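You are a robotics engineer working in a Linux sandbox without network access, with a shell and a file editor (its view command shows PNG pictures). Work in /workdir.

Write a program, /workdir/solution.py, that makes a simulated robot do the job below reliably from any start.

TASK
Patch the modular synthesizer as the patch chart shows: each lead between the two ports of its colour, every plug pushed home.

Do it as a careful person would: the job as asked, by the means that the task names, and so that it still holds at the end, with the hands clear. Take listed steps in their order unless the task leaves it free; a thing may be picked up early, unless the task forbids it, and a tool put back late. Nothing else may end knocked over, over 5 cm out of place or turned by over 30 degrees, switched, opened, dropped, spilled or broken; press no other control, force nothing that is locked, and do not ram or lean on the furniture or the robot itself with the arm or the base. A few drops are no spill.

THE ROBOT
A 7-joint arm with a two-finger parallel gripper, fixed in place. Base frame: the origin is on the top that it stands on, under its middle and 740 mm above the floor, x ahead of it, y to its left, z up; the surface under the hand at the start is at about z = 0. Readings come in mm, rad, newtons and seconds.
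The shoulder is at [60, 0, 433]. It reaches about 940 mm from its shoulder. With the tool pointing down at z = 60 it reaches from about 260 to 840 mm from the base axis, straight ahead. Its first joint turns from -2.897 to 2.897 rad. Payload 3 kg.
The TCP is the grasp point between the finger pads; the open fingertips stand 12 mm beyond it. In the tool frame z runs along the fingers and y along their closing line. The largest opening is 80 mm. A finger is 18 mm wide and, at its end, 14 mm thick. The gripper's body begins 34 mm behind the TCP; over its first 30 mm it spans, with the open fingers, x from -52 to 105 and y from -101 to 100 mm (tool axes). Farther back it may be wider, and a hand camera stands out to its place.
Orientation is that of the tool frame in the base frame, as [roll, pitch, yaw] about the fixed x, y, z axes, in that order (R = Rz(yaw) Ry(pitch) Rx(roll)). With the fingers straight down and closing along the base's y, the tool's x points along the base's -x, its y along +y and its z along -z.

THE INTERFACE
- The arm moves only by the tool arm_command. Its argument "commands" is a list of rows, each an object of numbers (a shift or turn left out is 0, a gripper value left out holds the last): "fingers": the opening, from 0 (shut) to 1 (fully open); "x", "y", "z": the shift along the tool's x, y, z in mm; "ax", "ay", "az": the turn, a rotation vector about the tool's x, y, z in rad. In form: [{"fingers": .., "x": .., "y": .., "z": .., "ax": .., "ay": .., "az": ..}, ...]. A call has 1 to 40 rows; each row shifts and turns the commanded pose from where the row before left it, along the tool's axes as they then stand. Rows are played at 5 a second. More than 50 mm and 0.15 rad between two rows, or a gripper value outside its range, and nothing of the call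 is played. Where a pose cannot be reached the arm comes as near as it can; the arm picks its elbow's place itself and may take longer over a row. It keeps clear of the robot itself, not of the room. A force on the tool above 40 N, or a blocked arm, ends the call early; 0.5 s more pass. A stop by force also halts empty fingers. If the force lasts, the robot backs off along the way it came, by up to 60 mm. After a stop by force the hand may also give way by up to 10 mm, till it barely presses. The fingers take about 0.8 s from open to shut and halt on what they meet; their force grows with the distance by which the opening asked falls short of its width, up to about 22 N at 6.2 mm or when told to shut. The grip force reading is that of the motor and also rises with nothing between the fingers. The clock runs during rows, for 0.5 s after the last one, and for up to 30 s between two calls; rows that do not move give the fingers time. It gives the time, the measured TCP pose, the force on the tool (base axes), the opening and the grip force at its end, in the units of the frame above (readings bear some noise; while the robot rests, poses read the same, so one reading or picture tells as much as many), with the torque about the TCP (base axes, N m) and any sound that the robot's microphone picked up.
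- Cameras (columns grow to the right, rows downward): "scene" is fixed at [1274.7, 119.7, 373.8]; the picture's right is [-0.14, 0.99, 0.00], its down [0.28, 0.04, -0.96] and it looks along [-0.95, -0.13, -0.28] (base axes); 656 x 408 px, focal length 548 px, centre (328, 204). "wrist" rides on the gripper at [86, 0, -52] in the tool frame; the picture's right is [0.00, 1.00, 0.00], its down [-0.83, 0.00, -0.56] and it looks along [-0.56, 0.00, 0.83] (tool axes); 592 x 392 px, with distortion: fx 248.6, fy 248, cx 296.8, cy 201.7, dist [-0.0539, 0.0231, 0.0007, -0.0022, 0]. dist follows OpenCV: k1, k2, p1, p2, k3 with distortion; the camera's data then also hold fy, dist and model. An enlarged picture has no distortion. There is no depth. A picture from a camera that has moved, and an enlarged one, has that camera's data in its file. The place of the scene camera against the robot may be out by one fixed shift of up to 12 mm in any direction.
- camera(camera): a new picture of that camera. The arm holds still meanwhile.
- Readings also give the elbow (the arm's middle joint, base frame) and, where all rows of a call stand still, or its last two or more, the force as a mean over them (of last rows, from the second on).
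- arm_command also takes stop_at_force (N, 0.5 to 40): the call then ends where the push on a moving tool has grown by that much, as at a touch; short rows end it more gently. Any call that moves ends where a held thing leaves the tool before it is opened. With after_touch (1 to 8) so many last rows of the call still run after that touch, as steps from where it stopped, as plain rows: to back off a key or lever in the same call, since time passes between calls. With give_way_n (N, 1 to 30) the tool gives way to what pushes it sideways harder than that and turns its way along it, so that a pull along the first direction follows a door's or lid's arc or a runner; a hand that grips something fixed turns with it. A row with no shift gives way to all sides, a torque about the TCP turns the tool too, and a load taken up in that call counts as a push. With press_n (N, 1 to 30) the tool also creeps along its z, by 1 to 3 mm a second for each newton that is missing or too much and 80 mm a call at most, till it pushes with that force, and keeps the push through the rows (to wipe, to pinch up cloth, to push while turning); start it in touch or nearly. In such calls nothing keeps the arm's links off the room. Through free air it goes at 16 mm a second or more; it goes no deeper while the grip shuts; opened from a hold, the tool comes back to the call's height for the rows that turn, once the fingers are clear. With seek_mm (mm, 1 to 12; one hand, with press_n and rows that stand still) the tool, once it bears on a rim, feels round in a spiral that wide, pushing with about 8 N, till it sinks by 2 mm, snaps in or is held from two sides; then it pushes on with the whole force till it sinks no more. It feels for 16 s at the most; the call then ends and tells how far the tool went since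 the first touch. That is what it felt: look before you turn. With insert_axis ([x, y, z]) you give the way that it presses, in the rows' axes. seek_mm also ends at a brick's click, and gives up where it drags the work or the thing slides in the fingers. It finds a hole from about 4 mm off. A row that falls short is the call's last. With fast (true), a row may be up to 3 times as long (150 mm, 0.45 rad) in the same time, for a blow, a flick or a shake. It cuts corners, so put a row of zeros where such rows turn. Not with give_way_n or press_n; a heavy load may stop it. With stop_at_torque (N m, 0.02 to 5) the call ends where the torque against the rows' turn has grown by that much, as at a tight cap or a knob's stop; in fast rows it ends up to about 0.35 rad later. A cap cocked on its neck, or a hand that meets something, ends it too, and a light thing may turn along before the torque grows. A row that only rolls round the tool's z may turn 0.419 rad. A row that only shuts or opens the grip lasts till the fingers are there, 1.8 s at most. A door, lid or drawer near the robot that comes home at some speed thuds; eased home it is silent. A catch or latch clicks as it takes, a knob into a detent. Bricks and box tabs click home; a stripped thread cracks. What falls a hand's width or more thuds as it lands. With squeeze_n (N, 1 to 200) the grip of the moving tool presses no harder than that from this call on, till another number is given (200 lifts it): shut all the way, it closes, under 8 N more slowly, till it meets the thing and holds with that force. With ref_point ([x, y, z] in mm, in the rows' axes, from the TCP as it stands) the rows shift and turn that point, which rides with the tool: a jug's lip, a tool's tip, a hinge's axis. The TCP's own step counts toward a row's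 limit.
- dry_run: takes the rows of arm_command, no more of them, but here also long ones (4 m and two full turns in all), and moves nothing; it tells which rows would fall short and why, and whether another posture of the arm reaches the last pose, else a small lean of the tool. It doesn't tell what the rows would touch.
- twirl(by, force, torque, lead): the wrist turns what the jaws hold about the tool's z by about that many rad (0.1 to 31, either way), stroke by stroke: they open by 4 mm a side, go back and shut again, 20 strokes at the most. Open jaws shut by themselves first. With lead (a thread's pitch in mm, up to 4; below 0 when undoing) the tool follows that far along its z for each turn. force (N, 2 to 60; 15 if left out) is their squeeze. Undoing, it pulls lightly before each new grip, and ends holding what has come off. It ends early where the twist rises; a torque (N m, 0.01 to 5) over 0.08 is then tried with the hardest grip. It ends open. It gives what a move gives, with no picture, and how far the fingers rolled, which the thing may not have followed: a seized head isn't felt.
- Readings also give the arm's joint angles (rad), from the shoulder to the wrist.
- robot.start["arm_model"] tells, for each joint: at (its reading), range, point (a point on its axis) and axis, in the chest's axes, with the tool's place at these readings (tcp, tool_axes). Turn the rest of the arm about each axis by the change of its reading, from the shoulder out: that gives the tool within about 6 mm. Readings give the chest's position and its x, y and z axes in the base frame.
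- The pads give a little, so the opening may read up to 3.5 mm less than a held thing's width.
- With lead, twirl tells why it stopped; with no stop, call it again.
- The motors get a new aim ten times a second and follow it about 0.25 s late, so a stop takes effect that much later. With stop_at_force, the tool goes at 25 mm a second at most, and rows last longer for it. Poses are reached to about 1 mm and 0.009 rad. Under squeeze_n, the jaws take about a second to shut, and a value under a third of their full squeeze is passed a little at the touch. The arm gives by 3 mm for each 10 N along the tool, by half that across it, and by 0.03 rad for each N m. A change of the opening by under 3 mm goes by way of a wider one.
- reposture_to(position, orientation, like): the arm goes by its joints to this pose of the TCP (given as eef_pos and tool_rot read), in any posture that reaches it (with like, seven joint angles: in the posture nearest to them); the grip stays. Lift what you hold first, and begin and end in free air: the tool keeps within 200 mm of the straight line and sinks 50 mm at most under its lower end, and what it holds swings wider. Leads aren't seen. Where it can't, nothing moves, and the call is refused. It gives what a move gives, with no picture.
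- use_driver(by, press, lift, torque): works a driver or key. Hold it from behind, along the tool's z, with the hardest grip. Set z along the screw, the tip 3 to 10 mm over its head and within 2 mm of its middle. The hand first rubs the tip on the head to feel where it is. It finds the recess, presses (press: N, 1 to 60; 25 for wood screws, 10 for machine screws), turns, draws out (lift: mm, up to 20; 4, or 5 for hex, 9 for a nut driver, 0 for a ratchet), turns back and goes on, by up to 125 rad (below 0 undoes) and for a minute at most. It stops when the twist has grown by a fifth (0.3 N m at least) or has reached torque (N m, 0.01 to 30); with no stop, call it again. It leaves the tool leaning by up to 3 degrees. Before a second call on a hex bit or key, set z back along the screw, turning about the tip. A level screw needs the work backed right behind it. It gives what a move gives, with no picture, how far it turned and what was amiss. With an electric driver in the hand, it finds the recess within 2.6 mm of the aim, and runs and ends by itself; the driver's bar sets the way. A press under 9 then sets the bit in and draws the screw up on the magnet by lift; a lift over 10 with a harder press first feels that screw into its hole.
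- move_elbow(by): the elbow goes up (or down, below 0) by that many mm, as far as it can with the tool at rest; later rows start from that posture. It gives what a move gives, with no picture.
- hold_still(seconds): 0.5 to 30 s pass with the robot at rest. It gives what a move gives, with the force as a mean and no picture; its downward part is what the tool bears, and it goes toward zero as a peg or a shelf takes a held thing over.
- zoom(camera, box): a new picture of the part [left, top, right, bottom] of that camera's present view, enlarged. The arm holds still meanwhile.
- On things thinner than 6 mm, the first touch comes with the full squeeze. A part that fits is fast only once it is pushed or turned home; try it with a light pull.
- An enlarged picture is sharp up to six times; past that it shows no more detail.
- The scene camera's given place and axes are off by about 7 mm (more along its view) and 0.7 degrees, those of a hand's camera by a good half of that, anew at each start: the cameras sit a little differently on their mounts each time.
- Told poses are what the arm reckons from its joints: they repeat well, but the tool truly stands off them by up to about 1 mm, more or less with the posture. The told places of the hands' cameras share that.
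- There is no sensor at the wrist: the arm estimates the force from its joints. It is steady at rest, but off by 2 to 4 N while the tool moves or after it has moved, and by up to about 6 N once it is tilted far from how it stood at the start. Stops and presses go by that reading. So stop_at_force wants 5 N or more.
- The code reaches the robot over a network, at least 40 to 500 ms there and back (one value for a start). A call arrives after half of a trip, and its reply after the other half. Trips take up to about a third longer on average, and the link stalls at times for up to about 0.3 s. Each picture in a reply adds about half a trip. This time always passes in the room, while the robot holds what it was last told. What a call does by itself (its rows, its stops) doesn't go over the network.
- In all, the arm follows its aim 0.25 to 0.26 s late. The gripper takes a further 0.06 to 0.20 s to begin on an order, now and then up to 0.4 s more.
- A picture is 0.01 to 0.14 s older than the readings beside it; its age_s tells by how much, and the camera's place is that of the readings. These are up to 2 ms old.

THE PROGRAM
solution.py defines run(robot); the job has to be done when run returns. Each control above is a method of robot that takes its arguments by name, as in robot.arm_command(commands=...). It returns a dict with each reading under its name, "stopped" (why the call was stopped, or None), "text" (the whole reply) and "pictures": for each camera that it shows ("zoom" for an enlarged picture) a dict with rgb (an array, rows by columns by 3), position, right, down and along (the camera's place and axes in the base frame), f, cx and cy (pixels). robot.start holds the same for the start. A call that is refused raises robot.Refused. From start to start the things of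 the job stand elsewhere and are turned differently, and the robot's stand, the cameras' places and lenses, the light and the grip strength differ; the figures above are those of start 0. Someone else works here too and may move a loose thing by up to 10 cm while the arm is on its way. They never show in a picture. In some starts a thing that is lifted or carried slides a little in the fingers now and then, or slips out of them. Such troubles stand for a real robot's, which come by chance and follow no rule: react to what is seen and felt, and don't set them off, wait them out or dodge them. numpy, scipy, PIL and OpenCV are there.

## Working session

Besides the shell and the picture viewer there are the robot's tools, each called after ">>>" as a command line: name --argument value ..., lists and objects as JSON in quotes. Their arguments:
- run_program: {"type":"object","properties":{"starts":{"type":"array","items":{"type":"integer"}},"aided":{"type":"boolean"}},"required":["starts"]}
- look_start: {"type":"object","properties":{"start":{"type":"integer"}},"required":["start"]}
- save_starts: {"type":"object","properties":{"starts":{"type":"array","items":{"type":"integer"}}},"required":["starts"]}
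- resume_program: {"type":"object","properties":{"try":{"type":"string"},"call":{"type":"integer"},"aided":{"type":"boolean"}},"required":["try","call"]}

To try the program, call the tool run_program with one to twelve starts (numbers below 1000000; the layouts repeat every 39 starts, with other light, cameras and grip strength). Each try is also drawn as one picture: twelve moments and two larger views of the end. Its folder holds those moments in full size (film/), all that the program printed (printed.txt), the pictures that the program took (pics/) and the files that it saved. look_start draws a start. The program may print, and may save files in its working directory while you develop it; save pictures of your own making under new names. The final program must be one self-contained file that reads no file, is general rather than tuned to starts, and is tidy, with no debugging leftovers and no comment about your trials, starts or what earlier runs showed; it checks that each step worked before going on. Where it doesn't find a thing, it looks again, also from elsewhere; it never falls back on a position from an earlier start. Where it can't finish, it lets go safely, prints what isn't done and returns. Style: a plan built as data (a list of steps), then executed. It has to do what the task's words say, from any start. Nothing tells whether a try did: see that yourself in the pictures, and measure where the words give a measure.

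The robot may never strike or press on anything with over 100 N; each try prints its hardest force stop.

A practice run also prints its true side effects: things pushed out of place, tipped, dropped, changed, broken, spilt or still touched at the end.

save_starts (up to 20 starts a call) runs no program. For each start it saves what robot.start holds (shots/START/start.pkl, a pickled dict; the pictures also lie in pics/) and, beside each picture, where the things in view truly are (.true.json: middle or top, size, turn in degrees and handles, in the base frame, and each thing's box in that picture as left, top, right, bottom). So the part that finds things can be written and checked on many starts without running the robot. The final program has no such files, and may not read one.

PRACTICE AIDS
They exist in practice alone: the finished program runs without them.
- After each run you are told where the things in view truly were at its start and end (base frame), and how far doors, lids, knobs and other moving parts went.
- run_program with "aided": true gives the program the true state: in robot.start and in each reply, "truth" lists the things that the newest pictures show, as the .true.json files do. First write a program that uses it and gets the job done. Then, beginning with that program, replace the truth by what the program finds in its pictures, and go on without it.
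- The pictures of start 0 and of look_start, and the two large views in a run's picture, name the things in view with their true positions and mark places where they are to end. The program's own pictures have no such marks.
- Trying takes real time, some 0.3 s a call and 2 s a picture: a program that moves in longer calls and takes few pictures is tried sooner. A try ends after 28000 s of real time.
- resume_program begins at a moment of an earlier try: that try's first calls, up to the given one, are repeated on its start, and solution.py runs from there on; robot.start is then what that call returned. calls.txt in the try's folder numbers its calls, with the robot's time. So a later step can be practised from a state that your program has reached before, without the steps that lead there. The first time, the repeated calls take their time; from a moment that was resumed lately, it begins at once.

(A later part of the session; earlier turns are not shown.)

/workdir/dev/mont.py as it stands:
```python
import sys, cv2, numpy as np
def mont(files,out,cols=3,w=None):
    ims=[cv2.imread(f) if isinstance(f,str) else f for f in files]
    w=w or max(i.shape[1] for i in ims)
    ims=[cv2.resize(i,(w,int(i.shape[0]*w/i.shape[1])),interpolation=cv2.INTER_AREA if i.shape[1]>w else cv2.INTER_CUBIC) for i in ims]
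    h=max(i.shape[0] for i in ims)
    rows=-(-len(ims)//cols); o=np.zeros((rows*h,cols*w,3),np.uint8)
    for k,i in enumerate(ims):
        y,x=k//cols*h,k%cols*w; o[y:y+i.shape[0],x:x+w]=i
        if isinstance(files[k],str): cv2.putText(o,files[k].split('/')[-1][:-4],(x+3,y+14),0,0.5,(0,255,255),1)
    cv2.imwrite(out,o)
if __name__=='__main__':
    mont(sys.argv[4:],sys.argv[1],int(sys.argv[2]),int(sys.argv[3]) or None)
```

```bash
cd /workdir; cat src/c_plugs.py; cat dev/odd.sh dev/sum.sh dev/build.sh; ls dev runs | head -100
```

```text
# ---------------------------------------------------------------- plugs

class Silhouette:
    """One colour's patches in one view."""

    def __init__(self, view, colour, gains):
        self.view = view
        doubled = cv2.resize(view.rgb, None, fx=2, fy=2, interpolation=cv2.INTER_CUBIC)
        field = colour_field(doubled, colour, gains, (view.focal[0] / 10) ** 2)
        self.field = cv2.GaussianBlur(field, (0, 0), 0.8) / 2

    def inset(self, points):
        """How far inside the patches the points appear, in mm at their own distance."""
        pixels, depth = self.view.project(points)
        spots = np.moveaxis(pixels[..., ::-1] * 2 + 0.5, -1, 0)
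        return map_coordinates(self.field, spots, order=1, mode="nearest") * depth / self.view.focal[0]

    def seen_inset(self, points):
        """The same, but not a number where the view doesn't show the points."""
        return np.where(self.view.shows(self.view.project(points)[0]), self.inset(points), np.nan)

    def sight_lines(self, spots, step):
        """For each of these places in the field, a row of points along its ray."""
        return self.view.pose.at + self.view.rays((spots - 0.5) / 2)[:, None] * np.arange(60, 500, step)[:, None]


def find_cable(silhouettes, wanted):
    """Points on the lead: where the middle of a thin patch in one view falls on such patches in the others."""
    found = [np.zeros((0, 3))]
    for silhouette in silhouettes:
        field = silhouette.field
        spots = np.argwhere((field > 0.2) & (field < 12) & (field > cv2.dilate(field, np.ones((3, 3))) - 0.2))
        if len(spots):
            spots = spots[np.unique(spots // 10, axis=0, return_index=True)[1]]
            points = silhouette.sight_lines(spots[::1 + len(spots) // 400, ::-1], 2)
            insets = np.array([other.seen_inset(points) for other in silhouettes])
            hits, misses = ((insets > -0.3) & (insets < 7)).sum(0), (insets < -1).sum(0)
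            score = (hits - misses + np.nansum(np.clip(insets, -1, 2), 0) / 100) * (wanted(points) & (hits >= 3 + misses))
            found.append(points[np.arange(len(points)), score.argmax(1)][score.max(1) > 0])
    points = np.vstack(found)
    points = points[np.unique(points // 6, axis=0, return_index=True)[1]]
    return points[(distances(points, points) < 12).sum(1) > 2] if len(points) else points


def outline(plug, eye):
    """Points on the plug's outline as seen from `eye`, and which of them aren't hidden by the barrel."""
    sight = eye - middle_of(plug)
    facing = unit(sight) @ plug.axis
    across = sight - plug.axis * (sight @ plug.axis)
    near = unit(across)
    side = np.cross(plug.axis, near)
    back = np.r_[np.linspace(1.5, BARREL_LENGTH - 2, 8), BARREL_LENGTH + np.array([3, 5.5, 8])]
    radius = np.where(back < BARREL_LENGTH, BARREL_RADIUS, np.interp(back, [BARREL_LENGTH, BODY_LENGTH], RELIEF_RADII))
    lean = np.minimum(radius / np.linalg.norm(across), 0.9)
    middles = plug.front - np.outer(back, plug.axis) + np.outer(radius * lean, near)
    widths = np.outer(radius * np.sqrt(1 - lean ** 2), side)
    bulge = -np.sign((eye - plug.front) @ plug.axis)
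    rim = [plug.front + BARREL_RADIUS * (bulge * np.cos(a) * near + np.sin(a) * side)
           for a in (-0.9, -0.7, -0.5, 0.5, 0.7, 0.9)]
    clear = (back < BARREL_LENGTH) | ((back - BARREL_LENGTH) * np.sqrt(1 - facing ** 2) > 4.5 * abs(facing) + 1)
    return np.vstack([middles + widths, middles - widths, rim]), np.r_[clear, clear, [True] * len(rim)]


def nudged(plug, x):
    """The plug shifted by x[:3] and turned about its middle by x[3:6]."""
    axis = turn(x[3:6]) @ plug.axis
    return Plug(middle_of(plug) + x[:3] + axis * BARREL_LENGTH / 2, axis)


def fit_plug(silhouettes, plug):
    """Fit the plug's outline to the views. Also gives the share of the outline that matches in each."""
    def errors(guess):
        result = []
        for silhouette in silhouettes:
            points, clear = outline(guess, silhouette.view.pose.at)
            result.append(np.where(clear, silhouette.seen_inset(points), np.nan))
        return np.array(result)

    def misfit(x):
        return np.r_[np.nan_to_num(errors(nudged(plug, x)) - x[6]).ravel(), x[:3] / 30, x[3:6] / 2, x[6] * 3]

    x = np.zeros(7)
    for scale in (1.5, 0.4):
        x = least_squares(misfit, x + 1e-3, loss="cauchy", f_scale=scale, x_scale=[1] * 3 + [0.07] * 3 + [1],
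                          max_nfev=25).x
    error = np.abs(errors(nudged(plug, x)) - x[6])
    return nudged(plug, x), (error < 0.9).sum(1) / np.maximum(np.isfinite(error).sum(1), 15)


def sphere_directions(count):
    k = np.arange(count) + 0.5
    z = 1 - 2 * k / count
    return np.column_stack([np.sqrt(1 - z * z) * np.cos(2.39996 * k), np.sqrt(1 - z * z) * np.sin(2.39996 * k), z])


def thickness_at(points, silhouettes):
    """How many views show each point, and its least and greatest inset; of several views, one may mislead."""
    insets = np.sort([silhouette.seen_inset(points) for silhouette in silhouettes], axis=0)
    count = np.isfinite(insets).sum(0)
    greatest = np.take_along_axis(insets, np.maximum(count - 2, 0)[None], 0)[0]
    return count, np.where(count > 3, insets[1], insets[0]), greatest


def profile_misfit(fronts, axes, silhouettes):
    """How far the thickness along each of these plugs is from a plug's, with nothing ahead and the cable behind."""
    backs = np.array([-6, -3, 0, 3, 7, 13, 19, 23, 30, 35, 42])
    profile = np.array([-3, -3, 0, 2.7, 4.7, 4.7, 4.7, 4.7, 3, 2.4, 1.7])
    count, least, _ = thickness_at(fronts[..., None, :] - axes[..., None, :] * backs[:, None], silhouettes)
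    return np.where(count > 1, np.abs(np.clip(least, -3, 4.7) - profile), 2.5).sum(-1)


def plug_at(seed, silhouettes, wanted):
    """The plug that fits best round this point, if any fits well."""
    axes = sphere_directions(600)
    fronts = seed + axes[:, None] * np.arange(4, 24, 3)[:, None]
    misfits, fits = profile_misfit(fronts, axes[:, None], silhouettes), []
    while len(fits) < 4 and misfits.min() < 20:
        a, s = np.unravel_index(np.argmin(misfits), misfits.shape)
        plug, shares = fit_plug(silhouettes, Plug(fronts[a, s], axes[a]))
        misfit = profile_misfit(*plug, silhouettes)
        trace("  cand", seed, plug.front, plug.axis, shares, misfits[a, s], misfit)  #DEV
        sound = np.sort(shares)[-3:].mean() > 0.7 and misfit < 18 and wanted(plug.front - np.outer([-8, 0, BARREL_LENGTH], plug.axis)).all()
        fits.append(((shares.mean() - misfit / 40) * sound, plug))
        misfits[axes @ axes[a] > 0.88] = np.inf
    score, plug = max(fits, key=lambda fit: fit[0], default=(0, None))
    return plug if score > 0 else None


def find_plugs(silhouettes, wanted):
    """The plugs that the views agree on, among the places for which `wanted` holds."""
    seeds = []
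    for silhouette in silhouettes:
        spots = peaks(silhouette.field, 1.8, 10)
        if len(spots):
            points = silhouette.sight_lines(spots, 1.5)
            count, least, greatest = thickness_at(points, silhouettes)
            thick = np.where(wanted(points) & (count > 2) & (greatest < BARREL_RADIUS + 2.5), least, -9)
            seeds += [(t.max(), p[np.argmax(t)]) for t, p in zip(thick, points) if t.max() > 3]
    plugs, tried = [], []
    for _, seed in sorted(seeds, key=lambda item: -item[0]):
        middles = [middle_of(plug) for plug in plugs]
        if len(tried) < 25 and distances(tried, seed).min(initial=99) > 9 and distances(middles, seed).min(initial=99) > 18:
            tried.append(seed)
            plug = plug_at(seed, silhouettes, wanted)
            if plug and distances(middles, middle_of(plug)).min(initial=99) > 9:
                plugs.append(plug)
    return plugs


def rise_in(silhouettes, jack):
    """How far above home a plug stands in the jack: infinite if there is none, and None if the views don't tell."""
    insets = np.array([silhouette.seen_inset(jack + UP * np.array([[15], [20], [24]])).max() for silhouette in silhouettes])
    if (insets < 0).sum() >= 3 and not (insets > 2.5).sum() >= 2:
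        return np.inf
    showing = [silhouette for silhouette, inset in zip(silhouettes, insets) if inset > 2.5]
    if len(showing) < 2:
        return None
    plug, shares = max((fit_plug(showing, Plug(jack + UP * rise, -UP)) for rise in (0, 6)), key=lambda fit: fit[1].sum())
    trace("  rise", plug.front - jack, plug.axis, shares)  #DEV
    upright = np.linalg.norm((middle_of(plug) - jack)[:2]) < 3.5 and plug.axis[2] < -0.95
    rise = (plug.front - jack)[2]
    # A cable across the plug's foot makes it look raised; one view of the foot settles that.
    foot = np.nanmax([silhouette.seen_inset(jack + unit((silhouette.view.pose.at - jack) * [1, 1, 0]) * 4.6 + UP * [[2.5]])[0]
                      for silhouette in silhouettes] + [-1])
    return rise if upright and np.sort(shares)[-2] > 0.65 and (rise < 2.5 or foot < 0) else None


def plug_edges(plug, eye):
    """Points on the edges of a plug that lies in the xz plane, their outward directions and their weights."""
    sight = unit(eye - middle_of(plug))
    facing, near = sight @ plug.axis, unit((sight - plug.axis * (sight @ plug.axis)) * [1, 0, 1])
    hidden = BARREL_RADIUS * abs(facing) / np.sqrt(1 - facing ** 2)
    sides = [(along, BARREL_RADIUS) for along in np.linspace(-1.5, 2 - BARREL_LENGTH, 8)]
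    sides += [(along, TIP_RADIUS) for along in (2, 5, 8, 11) if facing > 0 or along > hidden + 1]
    sides += [(-BARREL_LENGTH - back, np.interp(back, [0, BODY_LENGTH - BARREL_LENGTH], RELIEF_RADII))
              for back in (2, 5, 8) if facing < 0 or back > hidden + 1]
    edges = [([along, 0, side * radius], [0, 0, side], 0.6) for along, radius in sides for side in (-1, 1)]
    if facing > 0 or TIP_LENGTH > hidden + 3:
        edges.append(([TIP_LENGTH, 0, 0], [1, 0, 0], 2))
    # Where the front face shows, its far rim is the outline and its near rim a faint extra edge.
    face = unit(eye - plug.front) @ plug.axis
    extra = np.interp(face, [0.12, 0.25], [0, 0.7])
    for along, half, weight in ((-BARREL_LENGTH, 1, 1), (0, -1 if face > 0 else 1, 1), (0, 1, extra)):
        for angle in np.linspace(-1.05, 1.05, 7) if half > 0 else (-1.1, -0.8, -0.55, -0.45, 0.55, 0.8, 1.1):
            rim = np.array([0, half * np.cos(angle), np.sin(angle)])
            edges.append((rim * BARREL_RADIUS + [along, 0, 0], [half * np.sqrt(1 - facing ** 2), *(-half * facing * rim[1:])], weight))
    points, normals, weights = (np.array(column, float) for column in zip(*edges))
    axes = np.array([plug.axis, near, [0, 1, 0]])
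    return plug.front + points @ axes, normals @ axes, weights / (weights.sum() - 4 * extra)


def fit_held(view, hand, held, pressed):
    """The plug between the fingers, in the tool frame, and how well the picture's edges bear it out."""
    eye, logs = hand.local(view.pose.at), np.log(view.rgb.astype(np.float32) + 12)
    near = unit((eye - held.front - held.axis * ((eye - held.front) @ held.axis)) * [1, 0, 1])
    axes = np.array([held.axis, near, [0, 1, 0]])
    # A shift towards the camera barely shows, so it has to be well borne out.
    leeway = np.array([4, 1.2, 1.2] if held.axis[0] > 0 else [0.6, 3, 1.2])

    def turned(angle):
        axis = held.axis * np.cos(angle) + near * np.sin(angle)
        return Plug(held.front + (axis - held.axis) * GRIP_SPOT, axis)

    def best_shift(angle, shifts, image, width):
        points, normals, weights = plug_edges(turned(angle), eye)
        pixels = [view.project(hand.place(points + normals * side * width + (shifts @ axes)[:, None]))[0].astype(np.float32) for side in (-1, 1)]
        inner, outer = (cv2.remap(image, p[..., 0], p[..., 1], cv2.INTER_LINEAR, borderMode=cv2.BORDER_REPLICATE) for p in pixels)
        contrast = np.linalg.norm(inner - outer, axis=-1)
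        oddness = np.hypot(np.linalg.norm(shifts / leeway, axis=1), np.hypot(0.3, min(angle / 0.1, 2.5)))
        scores = (contrast / (contrast + 0.35)) @ weights - (0.02 if pressed else 0.04) * oddness
        return scores.max(), angle, shifts[np.argmax(scores)]

    angle, shift = 0.3 * (held.axis[0] > 0), np.zeros(3)
    for spans, counts, blur, width in (((0.6, 9, 6, 1.2), (21, 23, 15, 5), 2.0, 0.55), ((0.08, 1.2, 1.2, 0.4), (9, 9, 9, 5), 1.2, 0.3),
                                       ((0.03, 0.4, 0.5, 0.12), (9, 9, 9, 5), 1.0, 0.2)):
        turns, *steps = (np.linspace(-span, span, count) for span, count in zip(spans, counts))
        shifts, image = shift + np.array(list(itertools.product(*steps))), cv2.GaussianBlur(logs, (0, 0), blur)
        score, angle, shift = max((best_shift(angle + by, shifts, image, width) for by in turns), key=lambda fit: fit[0])
    trace("held", shift, np.degrees(angle), score)  #DEV
    global _edges; _edges = view.project(hand.place(plug_edges(turned(angle), eye)[0] + shift @ axes))[0]  #DEV
    trust = 1 - 0.65 * np.exp(-((shift[1] + angle * (GRIP_SPOT + TIP_LENGTH)) / 4) ** 2)  # small ones are mostly noise
    plug = turned(angle * trust)
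    return Plug(plug.front + shift * [1, trust, 0] @ axes, plug.axis), score


#!/bin/bash
# only the steps with something odd
/workdir/dev/sum.sh $1 5000 | sed 's/STOP stopped in row [0-9]*: the force on the tool changed by as much as was asked; the commanded pos*e*/STOP/g; s/\[[-0-9., ]*\] left \[[-0-9. ]*\]//g; s/{refused [^}]*}/{ref}/g' | grep '{\|p22\|p11-' | cut -c1-${2:-420}
#!/bin/bash
# compact log: dev/sum.sh RUN_startN [width]
grep -v '  cand\|  move\|^read\|^adjust\|^match\|^follow\|  prepare\|^chart\|  reposture\|^  rise\|  withdraw\|^rises\|^held\|^pick\|^grip\|^  File\|^    \|^Traceback\|^$\|^ \[\|^snap.*\(aim\|done\|grip\)' /workdir/runs/$1/log.txt | python3 -c "
import sys,re
out=''
for l in sys.stdin:
    l=l.strip()
    if l.startswith('STEP'): w=l.split(); out+='\n'+(w[2][0].upper()+w[3] if w[1]=='plug_in' else w[1])+' t%s c%s:'%(w[-3].split('.')[0],w[-1]); continue
    if l.startswith('route s'): w=l.split(); l='s%s l%s c%s h%s'%(w[2],w[6],w[8],l.split()[-1].strip('.]'))
    elif l.startswith('press'):
        m=re.search(r'touch: \[(.*?)\]',l); l='p%s%s%s(%s)'%(l.split()[1],'S' if 'sank' in l else 'F' if 'limit' in l else '-','!' if 'snap' in l else '',m.group(1).split(',')[-1].strip() if m else '')
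    elif l.startswith('seek'): l='off'+re.sub(r'(\.\d)\d',r'\1',re.sub(r' +',' ',l[5:l.index(']')+1]))
    elif l.startswith('snap'): l='[s%s]'%l.split()[1]
    else: l='{'+re.sub(r' +',' ',l.replace('; the commanded pose is now the measured one',''))[:170]+'}'
    out+=' '+l
print(out)" | cut -c1-${2:-700}
#!/bin/bash
# dev/build.sh dev "snap names" [run_folder call] | final
cd /workdir
if [ "$1" = final ]; then cat src/[a-z]_*.py | grep -v '#DEV$' > solution.py
else cat src/[a-z]_*.py dev/hooks.py > solution.py; echo "SNAPS = '$2'.split()" >> solution.py
 if [ -n "$3" ]; then echo "RESUME = ('$3', $4)" >> solution.py; else echo "RESUME = None" >> solution.py; fi; fi
python3 -c "import ast;ast.parse(open('solution.py').read())" && wc -l solution.py
dev:
aims.py
arch.py
base.py
build.sh
cal0.pkl
col.py
e1.py
e10.py
e11.py
e2.py
e3.py
e4.py
e5.py
e6.py
e7.py
e8.py
e9.py
ed.py
geo.py
hooks.py
k2.py
k3.py
k4.py
k5.py
k6.py
k7.py
kin.py
lay.py
log.sh
looks.py
mock.py
mont.py
odd.sh
offline.py
pics.py
quiet.py
replay.py
src_v1
src_v10
src_v2
src_v3
src_v4
src_v5
src_v6
src_v7
src_v8
src_v9
sum.sh
sv0.pkl
sv10.pkl
sv13.pkl
sv6.pkl
t1.py
t10.py
t11.py
t12.py
t13.py
t14.py
t15.py
t16.py
t17.py
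t18.py
t19.py
t2.py
t20.py
t21.py
t22.py
t23.py
t24.py
t25.py
t26.py
t27.py
t28.py
t29.py
t3.py
t30.py
t31.py
t4.py
t5.py
t6.py
t7.py
t8.py
t9.py
twist.py
variants.py

runs:
002_start1
004_start0
005_start0
006_start0
007_start0
008_start0
008_start39
009_start0
010_start0
012_start0
012_start117
012_start156
```

```bash
cd /workdir; ls runs/032_start165; cat dev/hooks.py 2>/dev/null | head -120
```

```text
calls.txt
film
film.png
log.txt
pics
printed.txt
s01_aim.png
s02_done.png
s03_aim.png
s04_done.png
s05_aim.png
s06_done.png
s07_aim.png
s08_done.png
s09_aim.png
s10_done.png
s11_aim.png
s12_done.png
s13_aim.png
s14_done.png
s15_aim.png
s16_done.png
s17_aim.png
s18_done.png
s19_setback.png
s20_setback.png
s21_setback.png
s22_setback.png
s23_setback.png
s24_snag.png
s25_setback.png
s26_snag.png
solution.py
start.pkl
state0000.pkl
state0023.pkl
state0053.pkl
state0079.pkl
state0109.pkl
state0135.pkl
state0165.pkl
state0191.pkl
state0221.pkl
state0249.pkl
state0286.pkl
state0309.pkl
state0349.pkl
state0373.pkl
state0397.pkl
state0425.pkl
# ---- development hooks
import time, traceback, pickle, os
np.set_printoptions(precision=2, suppress=True, linewidth=200)
LIMIT, MOST = 1500, 6
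_lines = []; _count = [0]; _t0 = time.time(); _calls = [0]
def trace(*a):
    _lines.append(" ".join(str(round(float(x), 3) if isinstance(x, (float, np.floating)) else x) for x in a).replace("array", "").replace("np.float64", ""))
    open("log.txt", "w").write("\n".join(_lines) + "\n")
def snapshot(job, name):
    if name not in SNAPS or job.panel is None: return
    r = job.arm.robot; pic = r.start["pictures"]["scene"]; P = job.panel.place([0, -50, 20]); d = P - pic["position"]; H, W = pic["rgb"].shape[:2]
    z = d @ pic["along"]; u = pic["cx"] + pic["f"] * (d @ pic["right"]) / z; v = pic["cy"] + pic["f"] * (d @ pic["down"]) / z
    w = min(W, 520 * pic["f"] / z); h = w * H / W; u = np.clip(u, w / 2, W - w / 2); v = np.clip(v, h / 2, H - h / 2)
    im = r.zoom(camera="scene", box=[float(x) for x in (u - w / 2, v - h / 2, u + w / 2, v + h / 2)])["pictures"]["zoom"]["rgb"]
    _count[0] += 1; cv2.imwrite("s%02d_%s.png" % (_count[0], name), im[:, :, ::-1]); trace("snap", _count[0], name)
def _plain(x):
    if isinstance(x, dict): return {_plain(k): _plain(v) for k, v in x.items()}
    if isinstance(x, (Pose, Plug, Port)): return (type(x).__name__, tuple(x))
    if isinstance(x, (list, tuple)): return type(x)(_plain(v) for v in x)
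    return x
def _rich(x):
    if isinstance(x, dict): return {_rich(k): _rich(v) for k, v in x.items()}
    if isinstance(x, tuple) and len(x) == 2 and isinstance(x[0], str) and x[0] in ("Pose", "Plug", "Port"): return globals()[x[0]](*x[1])
    if isinstance(x, (list, tuple)): return type(x)(_rich(v) for v in x)
    return x
_steps = []
def checkpoint(job, step):
    _steps.append(step)
    if job.arm.state["clock"] > LIMIT or _steps.count(step) > MOST: raise RuntimeError("dev limit")
    trace("STEP", step.action, *[a if isinstance(a, str) else "%d%s" % (a[0], "FB"[a[1]]) if isinstance(a, Port) else a for a in step.arguments], job.arm.state["clock"], "call", _calls[0])
    state = {k: v for k, v in vars(job).items() if k not in ("arm", "failed", "fumbles", "clearings", "shifts", "pushes")}
    pickle.dump(dict(job=_plain(state), correction=job.arm.correction, state={k: v for k, v in job.arm.state.items() if k != "pictures"}), open("state%04d.pkl" % _calls[0], "wb"))
class Counting:
    def __init__(self, robot, start): self._r, self.start, self.Refused = robot, start, robot.Refused
    def __getattr__(self, name):
        def call(**k):
            try: reply = getattr(self._r, name)(**k)
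            finally: _calls[0] += 1
            if "heard" in reply["text"] and "press_n" not in k: trace("HEARD", [l for l in reply["text"].split("\n") if "heard" in l])
            return reply
        return call
_run, _Job = run, Job
def run(robot):
    global Job
    try:
        if robot.start["clock"] > 5:
            import glob
            def near(f):
                s = pickle.load(open(f, "rb"))["state"]; return abs(s["clock"] - robot.start["clock"]) + np.abs(np.subtract(s["joint angles"], robot.start["joint angles"])).sum() * 50
            best = min((f for f in glob.glob("/workdir/runs/0[3-9]*/state*.pkl") if os.path.abspath(os.path.dirname(f)) != os.getcwd()), key=near); trace("resumed from", best, near(best))
            folder, call = best.split("/")[3], int(best[-8:-4]); saved = pickle.load(open("/workdir/runs/%s/state%04d.pkl" % (folder, call), "rb")); _calls[0] = call
            start = pickle.load(open("/workdir/runs/%s/start.pkl" % folder, "rb"))
            def Job(r):
                job = _Job(r); vars(job).update(_rich(saved["job"])); job.arm.correction = saved["correction"]; job.arm.state = saved["state"]
                return job
        else: start = robot.start
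        pickle.dump(dict(start), open("start.pkl", "wb"))
        _run(Counting(robot, start))
    except Exception: trace(traceback.format_exc())
    trace("real time", time.time() - _t0)
```

```bash
cd /workdir; for s in 121 165 136; do echo == $s; dev/odd.sh 032_start$s 900; done; grep -c CAUGHT runs/032_*/log.txt
```

```text
== 121
O5F t260 c112: s48 l170 c5.3 h28 p11S(-6.9) p18S(-10.6) off[-1.5 5.8 -6.1] {stands [-4.07 -8.18 5.33] [-0.18 -0.86 -0.48]} {TROUBLE the orange plug didn't find its jack} [s8] {SETBACK the orange plug didn't find its jack} [s9]
O5F t345 c145: {route none 0 0} {shift orange [142.12 -53.86 8.38] [ 52.41 -167. -19.62] swing -0.0} {pinch 10.0} {SETBACK no orange plug lay where it could be taken} [s10]
O5F t399 c162: {route none 0 0} {shift orange [ 95.68 -81.03 -33. ] [ 52.07 -169.14 -20.26] swing 0.2} {STOP  [2.4, 1.4, 0.5]} {pinch 0.0} {SETBACK no orange plug lay where it could be taken} [s11]
O5F t440 c178: {route none 0 0} {shift orange [ 98.55 -74.48 -32.3 ] [ 53.67 -159.23 -17.29] swing 0.3} {STOP  [2.9, 3.0, 1.2]} {pinch 0.0} {SETBACK no orange plug lay where it could be taken} [s12]
O5F t481 c194: s-84 l-180 c41.9 h28 {STOP  [1.1, -1.2, 2.6]} {STOP  [1.5, -2.1, 2.3]} {SETBACK something lay in the hand's way to the orange plug} [s13]
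O5F t521 c212: s-84 l-170 c46.2 h28 {STOP  [1.2, 0.2, 1.9]} {STOP  [0.5, -1.6, 3.1]} {SETBACK something lay in the hand's way to the orange plug} [s14] {RuntimeError: dev limit} {real time 980.838}
== 165
G0B t598 c249: s40 l-40 c31.7 h28 {STOP  [0.0, -2.7, -2.6]} {CAUGHT} {STOP  [0.0, -2.0, -3.4]} {CAUGHT} p11S(-5.8) p18S!(-4.8) off[ 0.4 0.2 -2.2]
G2F t700 c286: {route none 6 6} {shift green [-224. 35.88 73.42] [-114.24 -67.29 10.2 ] swing -2.5} {pinch 3.0} {STOP  [-0.2, 3.7, -3.4]} {SETBACK no green plug lay where it could be taken} [s19]
G2F t751 c309: {route none 0 0} {shift green [-202.95 21.36 36.32] [-106.52 -95.91 1.64] swing -0.7} {pinch 0.0} {SETBACK no green plug lay where it could be taken} [s20]
G2F t831 c349: {route none 0 0} {shift green [-209.52 35.24 37.33] [-109.57 -84.58 5.03] swing -0.6} {pinch 0.0} {SETBACK no green plug lay where it could be taken} [s21]
G2F t885 c373: {route none 0 0} {shift green [-209.77 37.36 37.86] [-117.35 -55.74 13.65] swing 2.2} {pinch 0.0} {SETBACK no green plug lay where it could be taken} [s22]
G2F t937 c397: {route none 0 0} {shift green [-204.43 36.93 26.53] [-117.58 -54.87 13.91] swing -2.4} {pinch 3.0} {STOP  [-2.1, 6.8, -0.4]} {SETBACK no green plug lay where it could be taken} [s23] {STOP  [-3.0, 5.2, -1.5]} [s24]
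G2F t1003 c425: {MOVED [-0.28 -4.84 0. ] 2.162} {route none 0 0} {shift green [-187.8 -16.4 60.02] [-122.99 -34.82 19.91] swing 1.7} {pinch 3.0} {SETBACK no green plug lay where it could be taken} [s25] {STOP  [-4.0, 1.8, -2.5]} [s26] {STOP  [-1.1, -0.5, -0.1]} {RuntimeError: dev limit} {real time 2158.348}
== 136
P5B t30 c23: s43 l40 c3.7 h28 p11S(-6.9) p18-(-3.5) {TROUBLE the purple plug slipped out of the fingers} [s2] {SETBACK the purple plug slipped out of the fingers} [s3]
P5B t107 c55: s43 l-50 c4.3 h28 p11S(-6.9) p18-(-1.2) off[-0.7 -2.1 2.9] {stands [2.4 0.53 2.46] [ 0.13 0.11 -0.99]} p22S!(-4.8)
G0B t700 c296: s48 l30 c6.1 h28 {STOP  [2.8, -1.8, -1.6]} {CAUGHT} p11S(-8.5) p18-(-1.7) off[ 2.0 -3.3 2.9] {stands [-6.14 10.56 16.15] [-0.4 0.71 -0.59]} p11-(-4.5) off[-1.4 -5.3 8.6 ] {stands [-6.55 3.73 10.49] [-0.26 0.48 -0.84]} {TROUBLE the green plug has slid too far in the fingers} [s22] {HEARD ['heard: pop, thud']} {ref} {ref} {ref} {ref} {ref} {ref} {ref} {ref} {ref} {ref} {ref} {ref} {ref} {ref} {ref} {ref} {ref} {STOP stopped in row 21: the force on the tool passed its limit at 44 N (the readings are from a  [0.5, 0.1, 4.5]} {SETBACK a move was stopped (stopped in row 21: the force on the tool passed its limit at 44 N (the readings are from after the stop))} [s23] {STOP  [-0.8, -1.7, -2.7]} [s24]
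G0B t874 c372: {MOVED [-25.22 -64.67 0. ] -8.342} {UNFILLED orange Port(column=5, row=0) 5.924} {UNFILLED yellow Port(column=3, row=0) inf} {SETBACK a plug has come out again} [s25]
O5F t900 c386: {UNFILLED orange Port(column=4, row=1) 2.437} {UNFILLED yellow Port(column=1, row=1) 2.299} {UNFILLED purple Port(column=5, row=1) 1.207} {SETBACK a plug has come out again} [s26]
P5B t914 c396: {push_home slant 48 lean -36 1.955 0.468} p22-(-0.1) {SETBACK the purple plug went in without a snap} [s27]
P5B t970 c418: {push_home slant 48 lean 4 2.365 0.475} p22-(0.8) {SETBACK the purple plug went in without a snap} [s28]
O4B t1038 c449: {push_home slant 43 lean 4 0.034 0.0} p22-(0.0) {SETBACK the orange plug went in without a snap} [s29]
O4B t1094 c469: {push_home slant -54 lean 4 2.893 0.0} p22-(0.0) {SETBACK the orange plug went in without a snap} [s30]
O4B t1147 c489: {push_home slant 54 lean 4 1.384 0.0} p22-(0.0) {SETBACK the orange plug went in without a snap} [s31]
O4B t1202 c510: {push_home slant -45 lean 4 3.0 0.0} p22-(0.0) {SETBACK the orange plug went in without a snap} [s32]
O4B t1254 c530: {push_home slant 40 lean 4 0.764 0.028} p22-(0.0) {SETBACK the orange plug went in without a snap} [s33] {RuntimeError: dev limit} {real time 2772.592}
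runs/032_start121/log.txt:0
runs/032_start136/log.txt:1
runs/032_start165/log.txt:2
runs/032_start166/log.txt:1
runs/032_start167/log.txt:0
runs/032_start17/log.txt:0
runs/032_start18/log.txt:0
runs/032_start204/log.txt:0
runs/032_start205/log.txt:0
runs/032_start22/log.txt:0
runs/032_start23/log.txt:2
```

```bash
cd /workdir; python3 dev/mont.py /tmp/m.png 3 640 runs/032_start165/s1[6-9]*.png runs/032_start165/s2*.png
```

```text
(no output)
```

View /tmp/m.png

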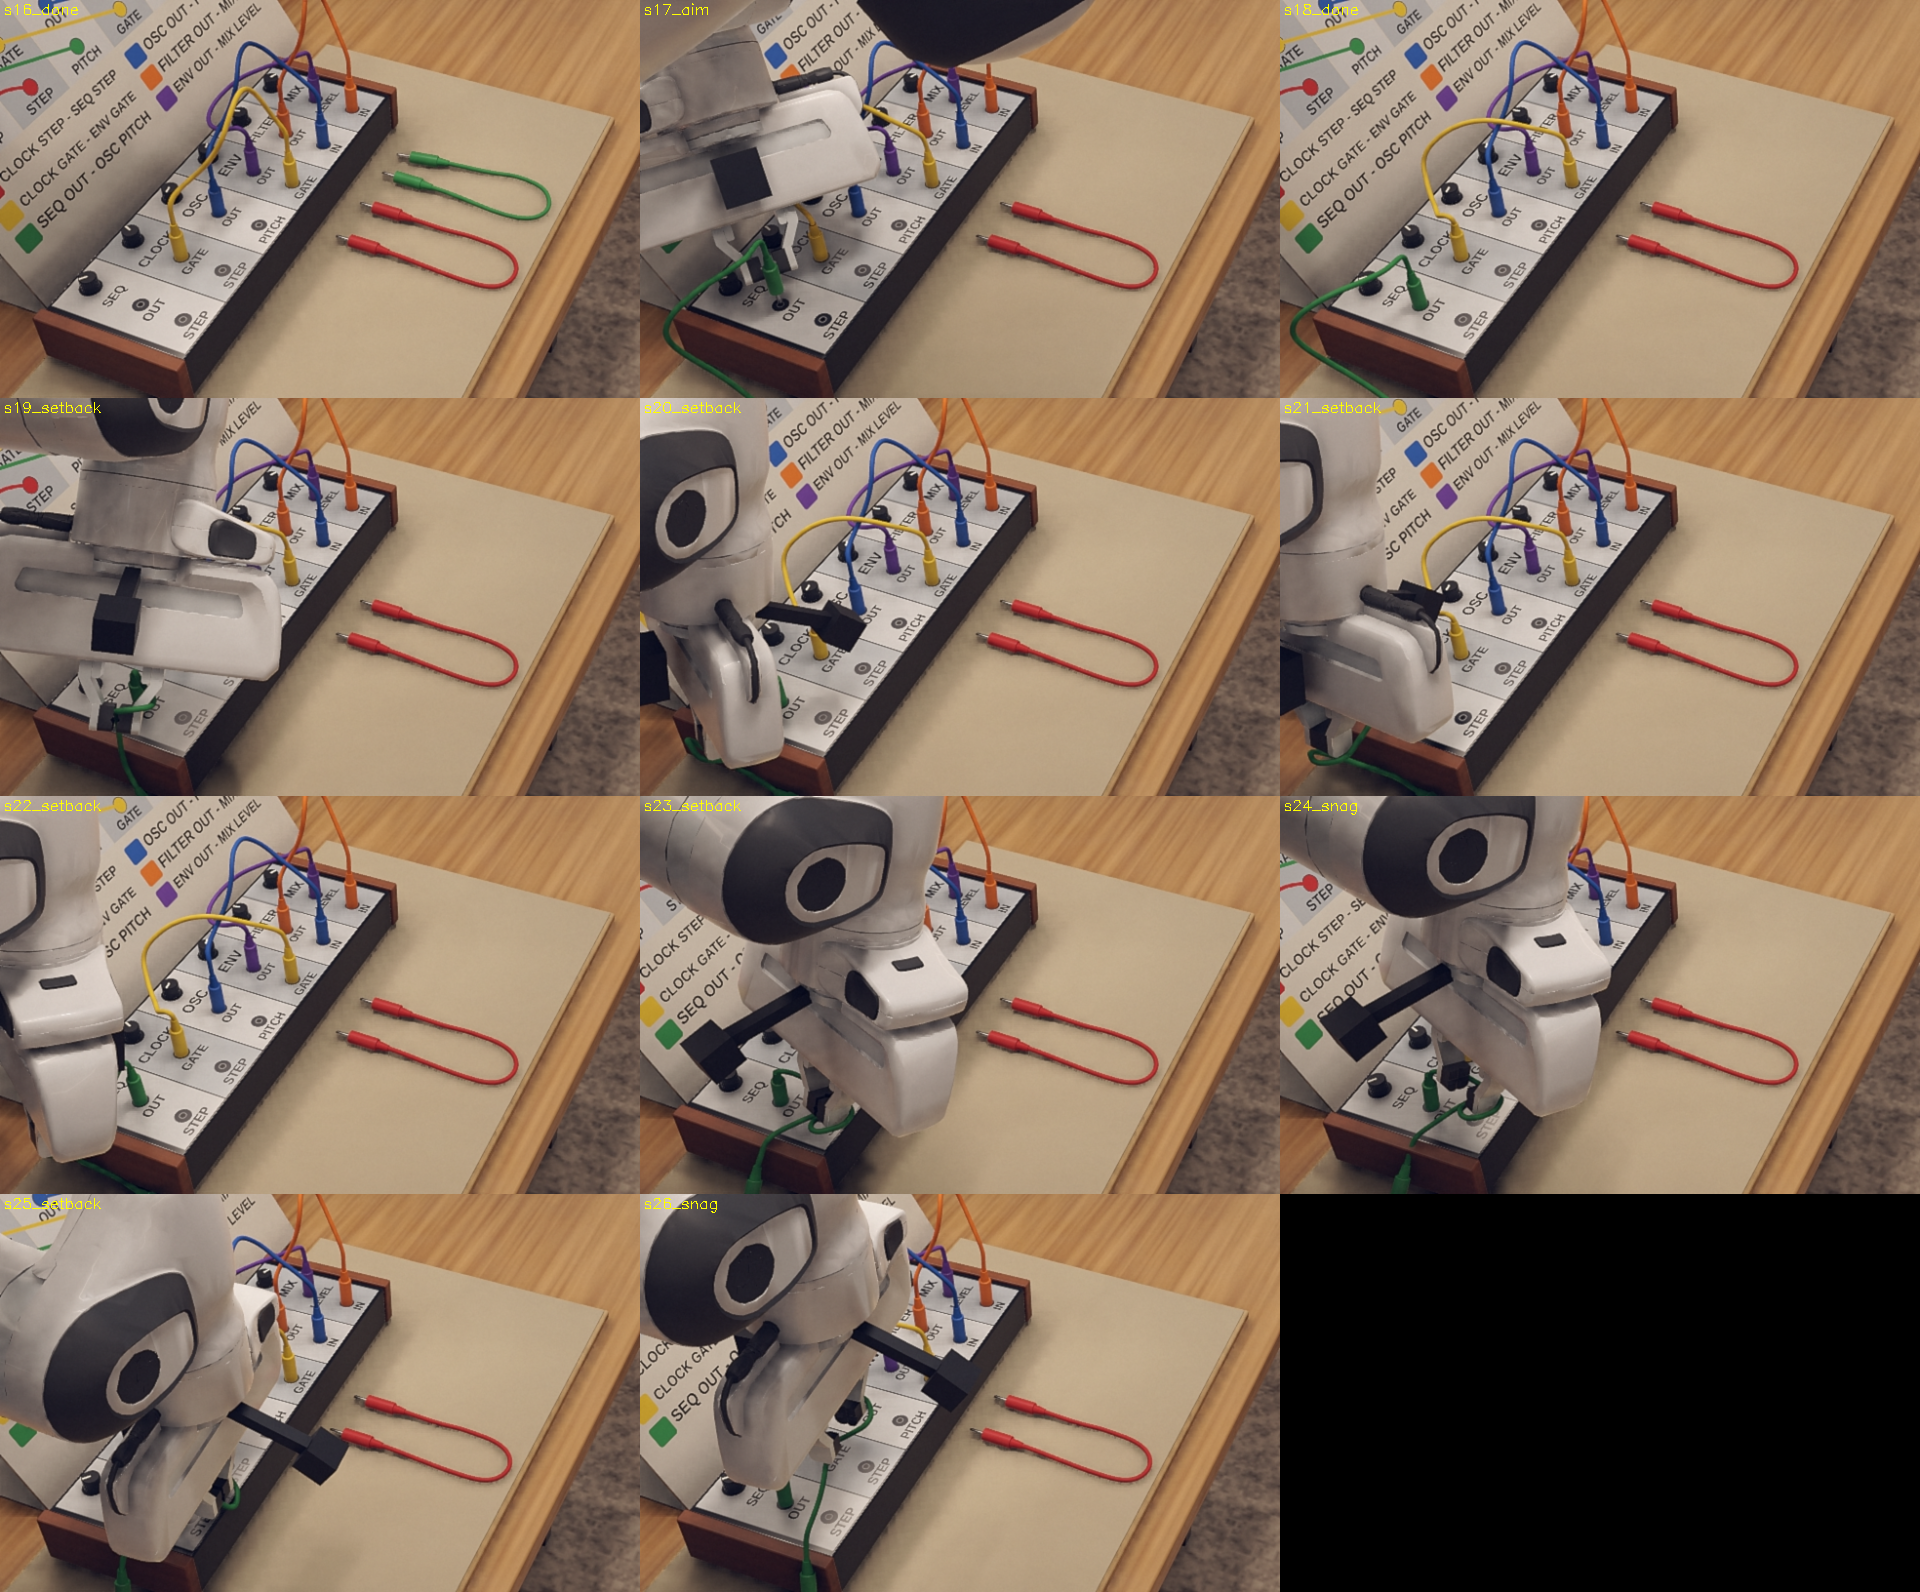

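```bash
cd /workdir; python3 dev/mont.py /tmp/m.png 3 640 runs/032_start136/s01*.png runs/032_start136/s02*.png runs/032_start136/s19*.png runs/032_start136/s2[0-5]*.png; grep -n 'G0B\|green 0B' runs/032_start136/log.txt | head; awk '/STEP plug_in green 0B/{c++} c==1' runs/032_start136/log.txt | grep -v '  cand\|^  rise' | cut -c1-260 | head -70
```

```text
437:STEP plug_in green 0B 700.1 call 296
545:STEP plug_in green 0B 874.0 call 372
STEP plug_in green 0B 700.1 call 296
  prepare inf [1.41 1.53 1.65] 11
  reposture [-0.94  0.38  0.64  1.95  0.62  1.23  0.96] [ 0.01  0.   -0.01 -0.01  0.    0.01  0.  ] None [ 0.63  0.06 -0.1 ]
  move [680. -93. 172.] 5 miss 1.5 F 3 [-0.77  0.89  0.5   1.65  0.51  1.09  0.88] dq 0.02
  move [ 592. -147.  186.] 3 miss 1.4 F 3 [-0.99  0.82  0.5   1.8   0.58  1.28  0.7 ] dq 0.01
  move [505. -91. 172.] 3 miss 1.0 F 3 [-1.    0.54  0.54  2.26  0.63  0.96  0.6 ] dq 0.01
  move [ 417. -144.  186.] 3 miss 0.9 F 3 [-1.19  0.51  0.45  2.31  0.59  1.24  0.43] dq 0.02
  move [330. -88. 172.] 3 miss 0.7 F 3 [-1.21  0.26  0.51  2.7   0.68  0.97  0.3 ] dq 0.02
  move [330. -88. 350.] 4 miss 1.5 F 4 [-1.21 -0.41  0.49  2.7   0.72  1.55  0.46] dq 0.00
follow 0.895
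rises orange 0.1 0.2
rises yellow -0.0 0.1
rises blue -0.3 -0.6
rises purple -0.3 0.0
route slant 48 skew -0 lean 30 cost 6.1 grip 1.8 n 227 via [  34. -162.   74.] [  6. -29.  28.]
  prepare 8.739 [1.34 1.35 1.46] 14
  reposture [ 0.31  0.11 -0.31  2.16  0.03  0.87  1.55] [-0.1   0.    0.1  -0.01 -0.01  0.01  0.  ] None [-0.26  0.06 -0.3 ]
  move [612. -21.  93.] 6 miss 2.1 F 3 [-0.18  0.76 -0.03  1.93  0.99  0.95  0.55] dq 0.06
pick green [109.54 -74.01 -40.19] [-0.02  1.    0.01] refit [ 0.01 -0.07 -0.63] [1. 1. 1. 1.] held [ 6.17  0.   21.09]
  move [612.  -6.  54.] 2 miss 0.8 F 3 [-0.17  0.85 -0.    1.89  1.03  0.9   0.51] dq 0.01
  move [612.   4.  28.] 6 miss 1.4 F 3 [-0.17  0.92  0.02  1.86  1.06  0.86  0.49] dq 0.00
grip 9.2 [-1.01  0.7  -0.78]
  move [612.   4. 350.] 12 miss 1.0 F 2 [ 0.33  0.11 -0.33  2.15  0.04  0.88  1.54] dq 0.03
  prepare inf [4.03 5.    inf] 2
  reposture [-0.28  0.11  0.36  2.1  -0.28  1.3  -0.03] [ 0.05 -0.   -0.05 -0.    0.01  0.    0.  ] None [-0.07  0.35  0.21]
  reposture [-0.92  0.31  1.14  2.1  -0.61  1.76 -1.6 ] [ 0.04 -0.02 -0.05  0.    0.02 -0.02 -0.01] None [-0.15  0.21 -0.38]
  reposture [-1.42  0.77  1.74  2.36 -0.89  1.97 -3.17] [ 0.01  0.02 -0.01 -0.01 -0.01  0.01  0.01] None [0.09 0.44 0.3 ]
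  move [406. -34. 164.] 11 miss 1.1 F 2 [-1.08  0.95  1.19  2.37 -1.18  1.72 -2.99] dq 0.01
STOP stopped in row 7: the force on the tool changed by as much as was asked; the commanded pos [387.8  30.6 144.9] left [-27.34  98.81 -30.09] [2.8, -1.8, -1.6]
CAUGHT
  move [360. 129. 140.] 14 miss 3.2 F 2 [-0.62  0.94  1.21  2.68 -1.68  1.67 -3.27] dq 0.02
held [-1.02 -1.1   0.34] -5.013 0.418
  move [361. 129.  97.] 4 miss 1.1 F 1 [-0.58  1.02  1.07  2.62 -1.79  1.62 -3.24] dq 0.00
  move [361. 129.  92.] 1 miss 1.1 F 1 [-0.56  1.02  1.06  2.62 -1.79  1.62 -3.23] dq 0.00
snap 20 aim
press 11 4.5 stopped in row 3: it sank and bears again, or is held from two sides; the commanded pose is now the measured one ['the tool went since the first touch: [2.1, -2.8, -8.5]'] 9.2 [0.4, -0.5, 0.4]
press 18 1 None ['the tool went since the first touch: [0.0, -0.3, -1.7]'] 9.4 [-1.4, 2.5, 6.7]
seek [ 2.02 -3.36  2.92] False bias [ 0.83 -0.42  0.  ]
held [-7.16  1.19  0.2 ] 52.282 0.36
stands [-6.14 10.56 16.15] [-0.4   0.71 -0.59]
  move [362. 127.  87.] 1 miss 1.3 F 4 [-0.45  0.92  0.97  2.6  -1.75  1.52 -3.2 ] dq 0.01
held [-1.94 -2.56  0.72] -6.016 0.415
  move [360. 131.  96.] 1 miss 0.9 F 1 [-0.51  0.89  1.02  2.62 -1.72  1.47 -3.24] dq 0.01
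  move [360. 131.  92.] 1 miss 0.8 F 1 [-0.5   0.9   1.01  2.62 -1.73  1.47 -3.22] dq 0.01
snap 21 aim
press 11 4.5 None ['the tool went since the first touch: [-0.7, -5.2, -4.5]'] 9.4 [4.4, -0.7, 7.0]
seek [-1.41 -5.35  8.6 ] False bias [ 0.83 -0.42  0.  ]
held [-1.02 -1.2   0.66] 27.215 0.413
stands [-6.55  3.73 10.49] [-0.26  0.48 -0.84]
  move [359. 126.  96.] 2 miss 2.1 F 2 [-0.49  0.84  0.99  2.64 -1.71  1.41 -3.21] dq 0.01
held [-1.04 -1.5   0.74] 27.932 0.363
TROUBLE the green plug has slid too far in the fingers
snap 22 setback
  move [406. -34. 164.] 16 miss 1.4 F 3 [-0.92  0.7   1.03  2.38 -1.03  1.51 -3.08] dq 0.00
HEARD ['heard: pop, thud']
  move [406. -34. 350.] 10 miss 1.0 F 4 [-1.54  0.43  1.79  2.39 -0.73  1.74 -3.36] dq 0.09
  prepare inf [1.59 1.63 1.66] 13
  refused [-1.54  0.43  1.79  2.39 -0.73  1.74 -3.36] [-1.19  0.2   1.35  2.2  -0.52  1.56 -1.7 ] it found no way there; nothing moved
  refused [-1.54  0.43  1.79  2.39 -0.73  1.74 -3.36] [-0.96  0.08  1.09  2.09 -0.4   1.31 -0.87] it found no way there; nothing moved
  refused [-1.54  0.43  1.79  2.39 -0.73  1.74 -3.36] [-0.6   0.13  0.62  2.16 -0.1   0.88  1.64] it found no way there; nothing moved
  refused [-1.54  0.43  1.79  2.39 -0.73  1.74 -3.36] [-1.07  0.08  1.2   2.08 -0.41  1.31 -0.86] it found no way there; nothing moved
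  refused [-1.54  0.43  1.79  2.39 -0.73  1.74 -3.36] [-1.07  0.18  1.24  2.19 -0.51  1.57 -1.71] it found no way there; nothing moved
  refused [-1.54  0.43  1.79  2.39 -0.73  1.74 -3.36] [-0.78  0.08  0.91  2.09 -0.37  1.31 -0.89] it found no way there; nothing moved
  refused [-1.54  0.43  1.79  2.39 -0.73  1.74 -3.36] [-0.93  0.18  0.96  2.16 -0.19  0.89  1.71] it found no way there; nothing moved
  refused [-1.54  0.43  1.79  2.39 -0.73  1.74 -3.36] [-1.24  0.09  1.37  2.06 -0.46  1.32 -0.82] it found no way there; nothing moved
  refused [-1.54  0.43  1.79  2.39 -0.73  1.74 -3.36] [-0.95  0.16  1.11  2.17 -0.49  1.58 -1.72] it found no way there; nothing moved
  refused [-1.54  0.43  1.79  2.39 -0.73  1.74 -3.36] [-0.59  0.08  0.71  2.09 -0.34  1.31 -0.91] it found no way there; nothing moved
  refused [-1.54  0.43  1.79  2.39 -0.73  1.74 -3.36] [-0.28  0.13  0.5   2.15 -0.56  1.65 -1.68] it found no way there; nothing moved
  refused [-1.54  0.43  1.79  2.39 -0.73  1.74 -3.36] [ 0.43  0.04 -0.29  2.17 -0.43  1.31 -0.85] it found no way there; nothing moved
  refused [-1.54  0.43  1.79  2.39 -0.73  1.74 -3.36] [-0.38  0.12  0.61  2.17 -0.59  1.63 -1.65] it found no way there; nothing moved
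```

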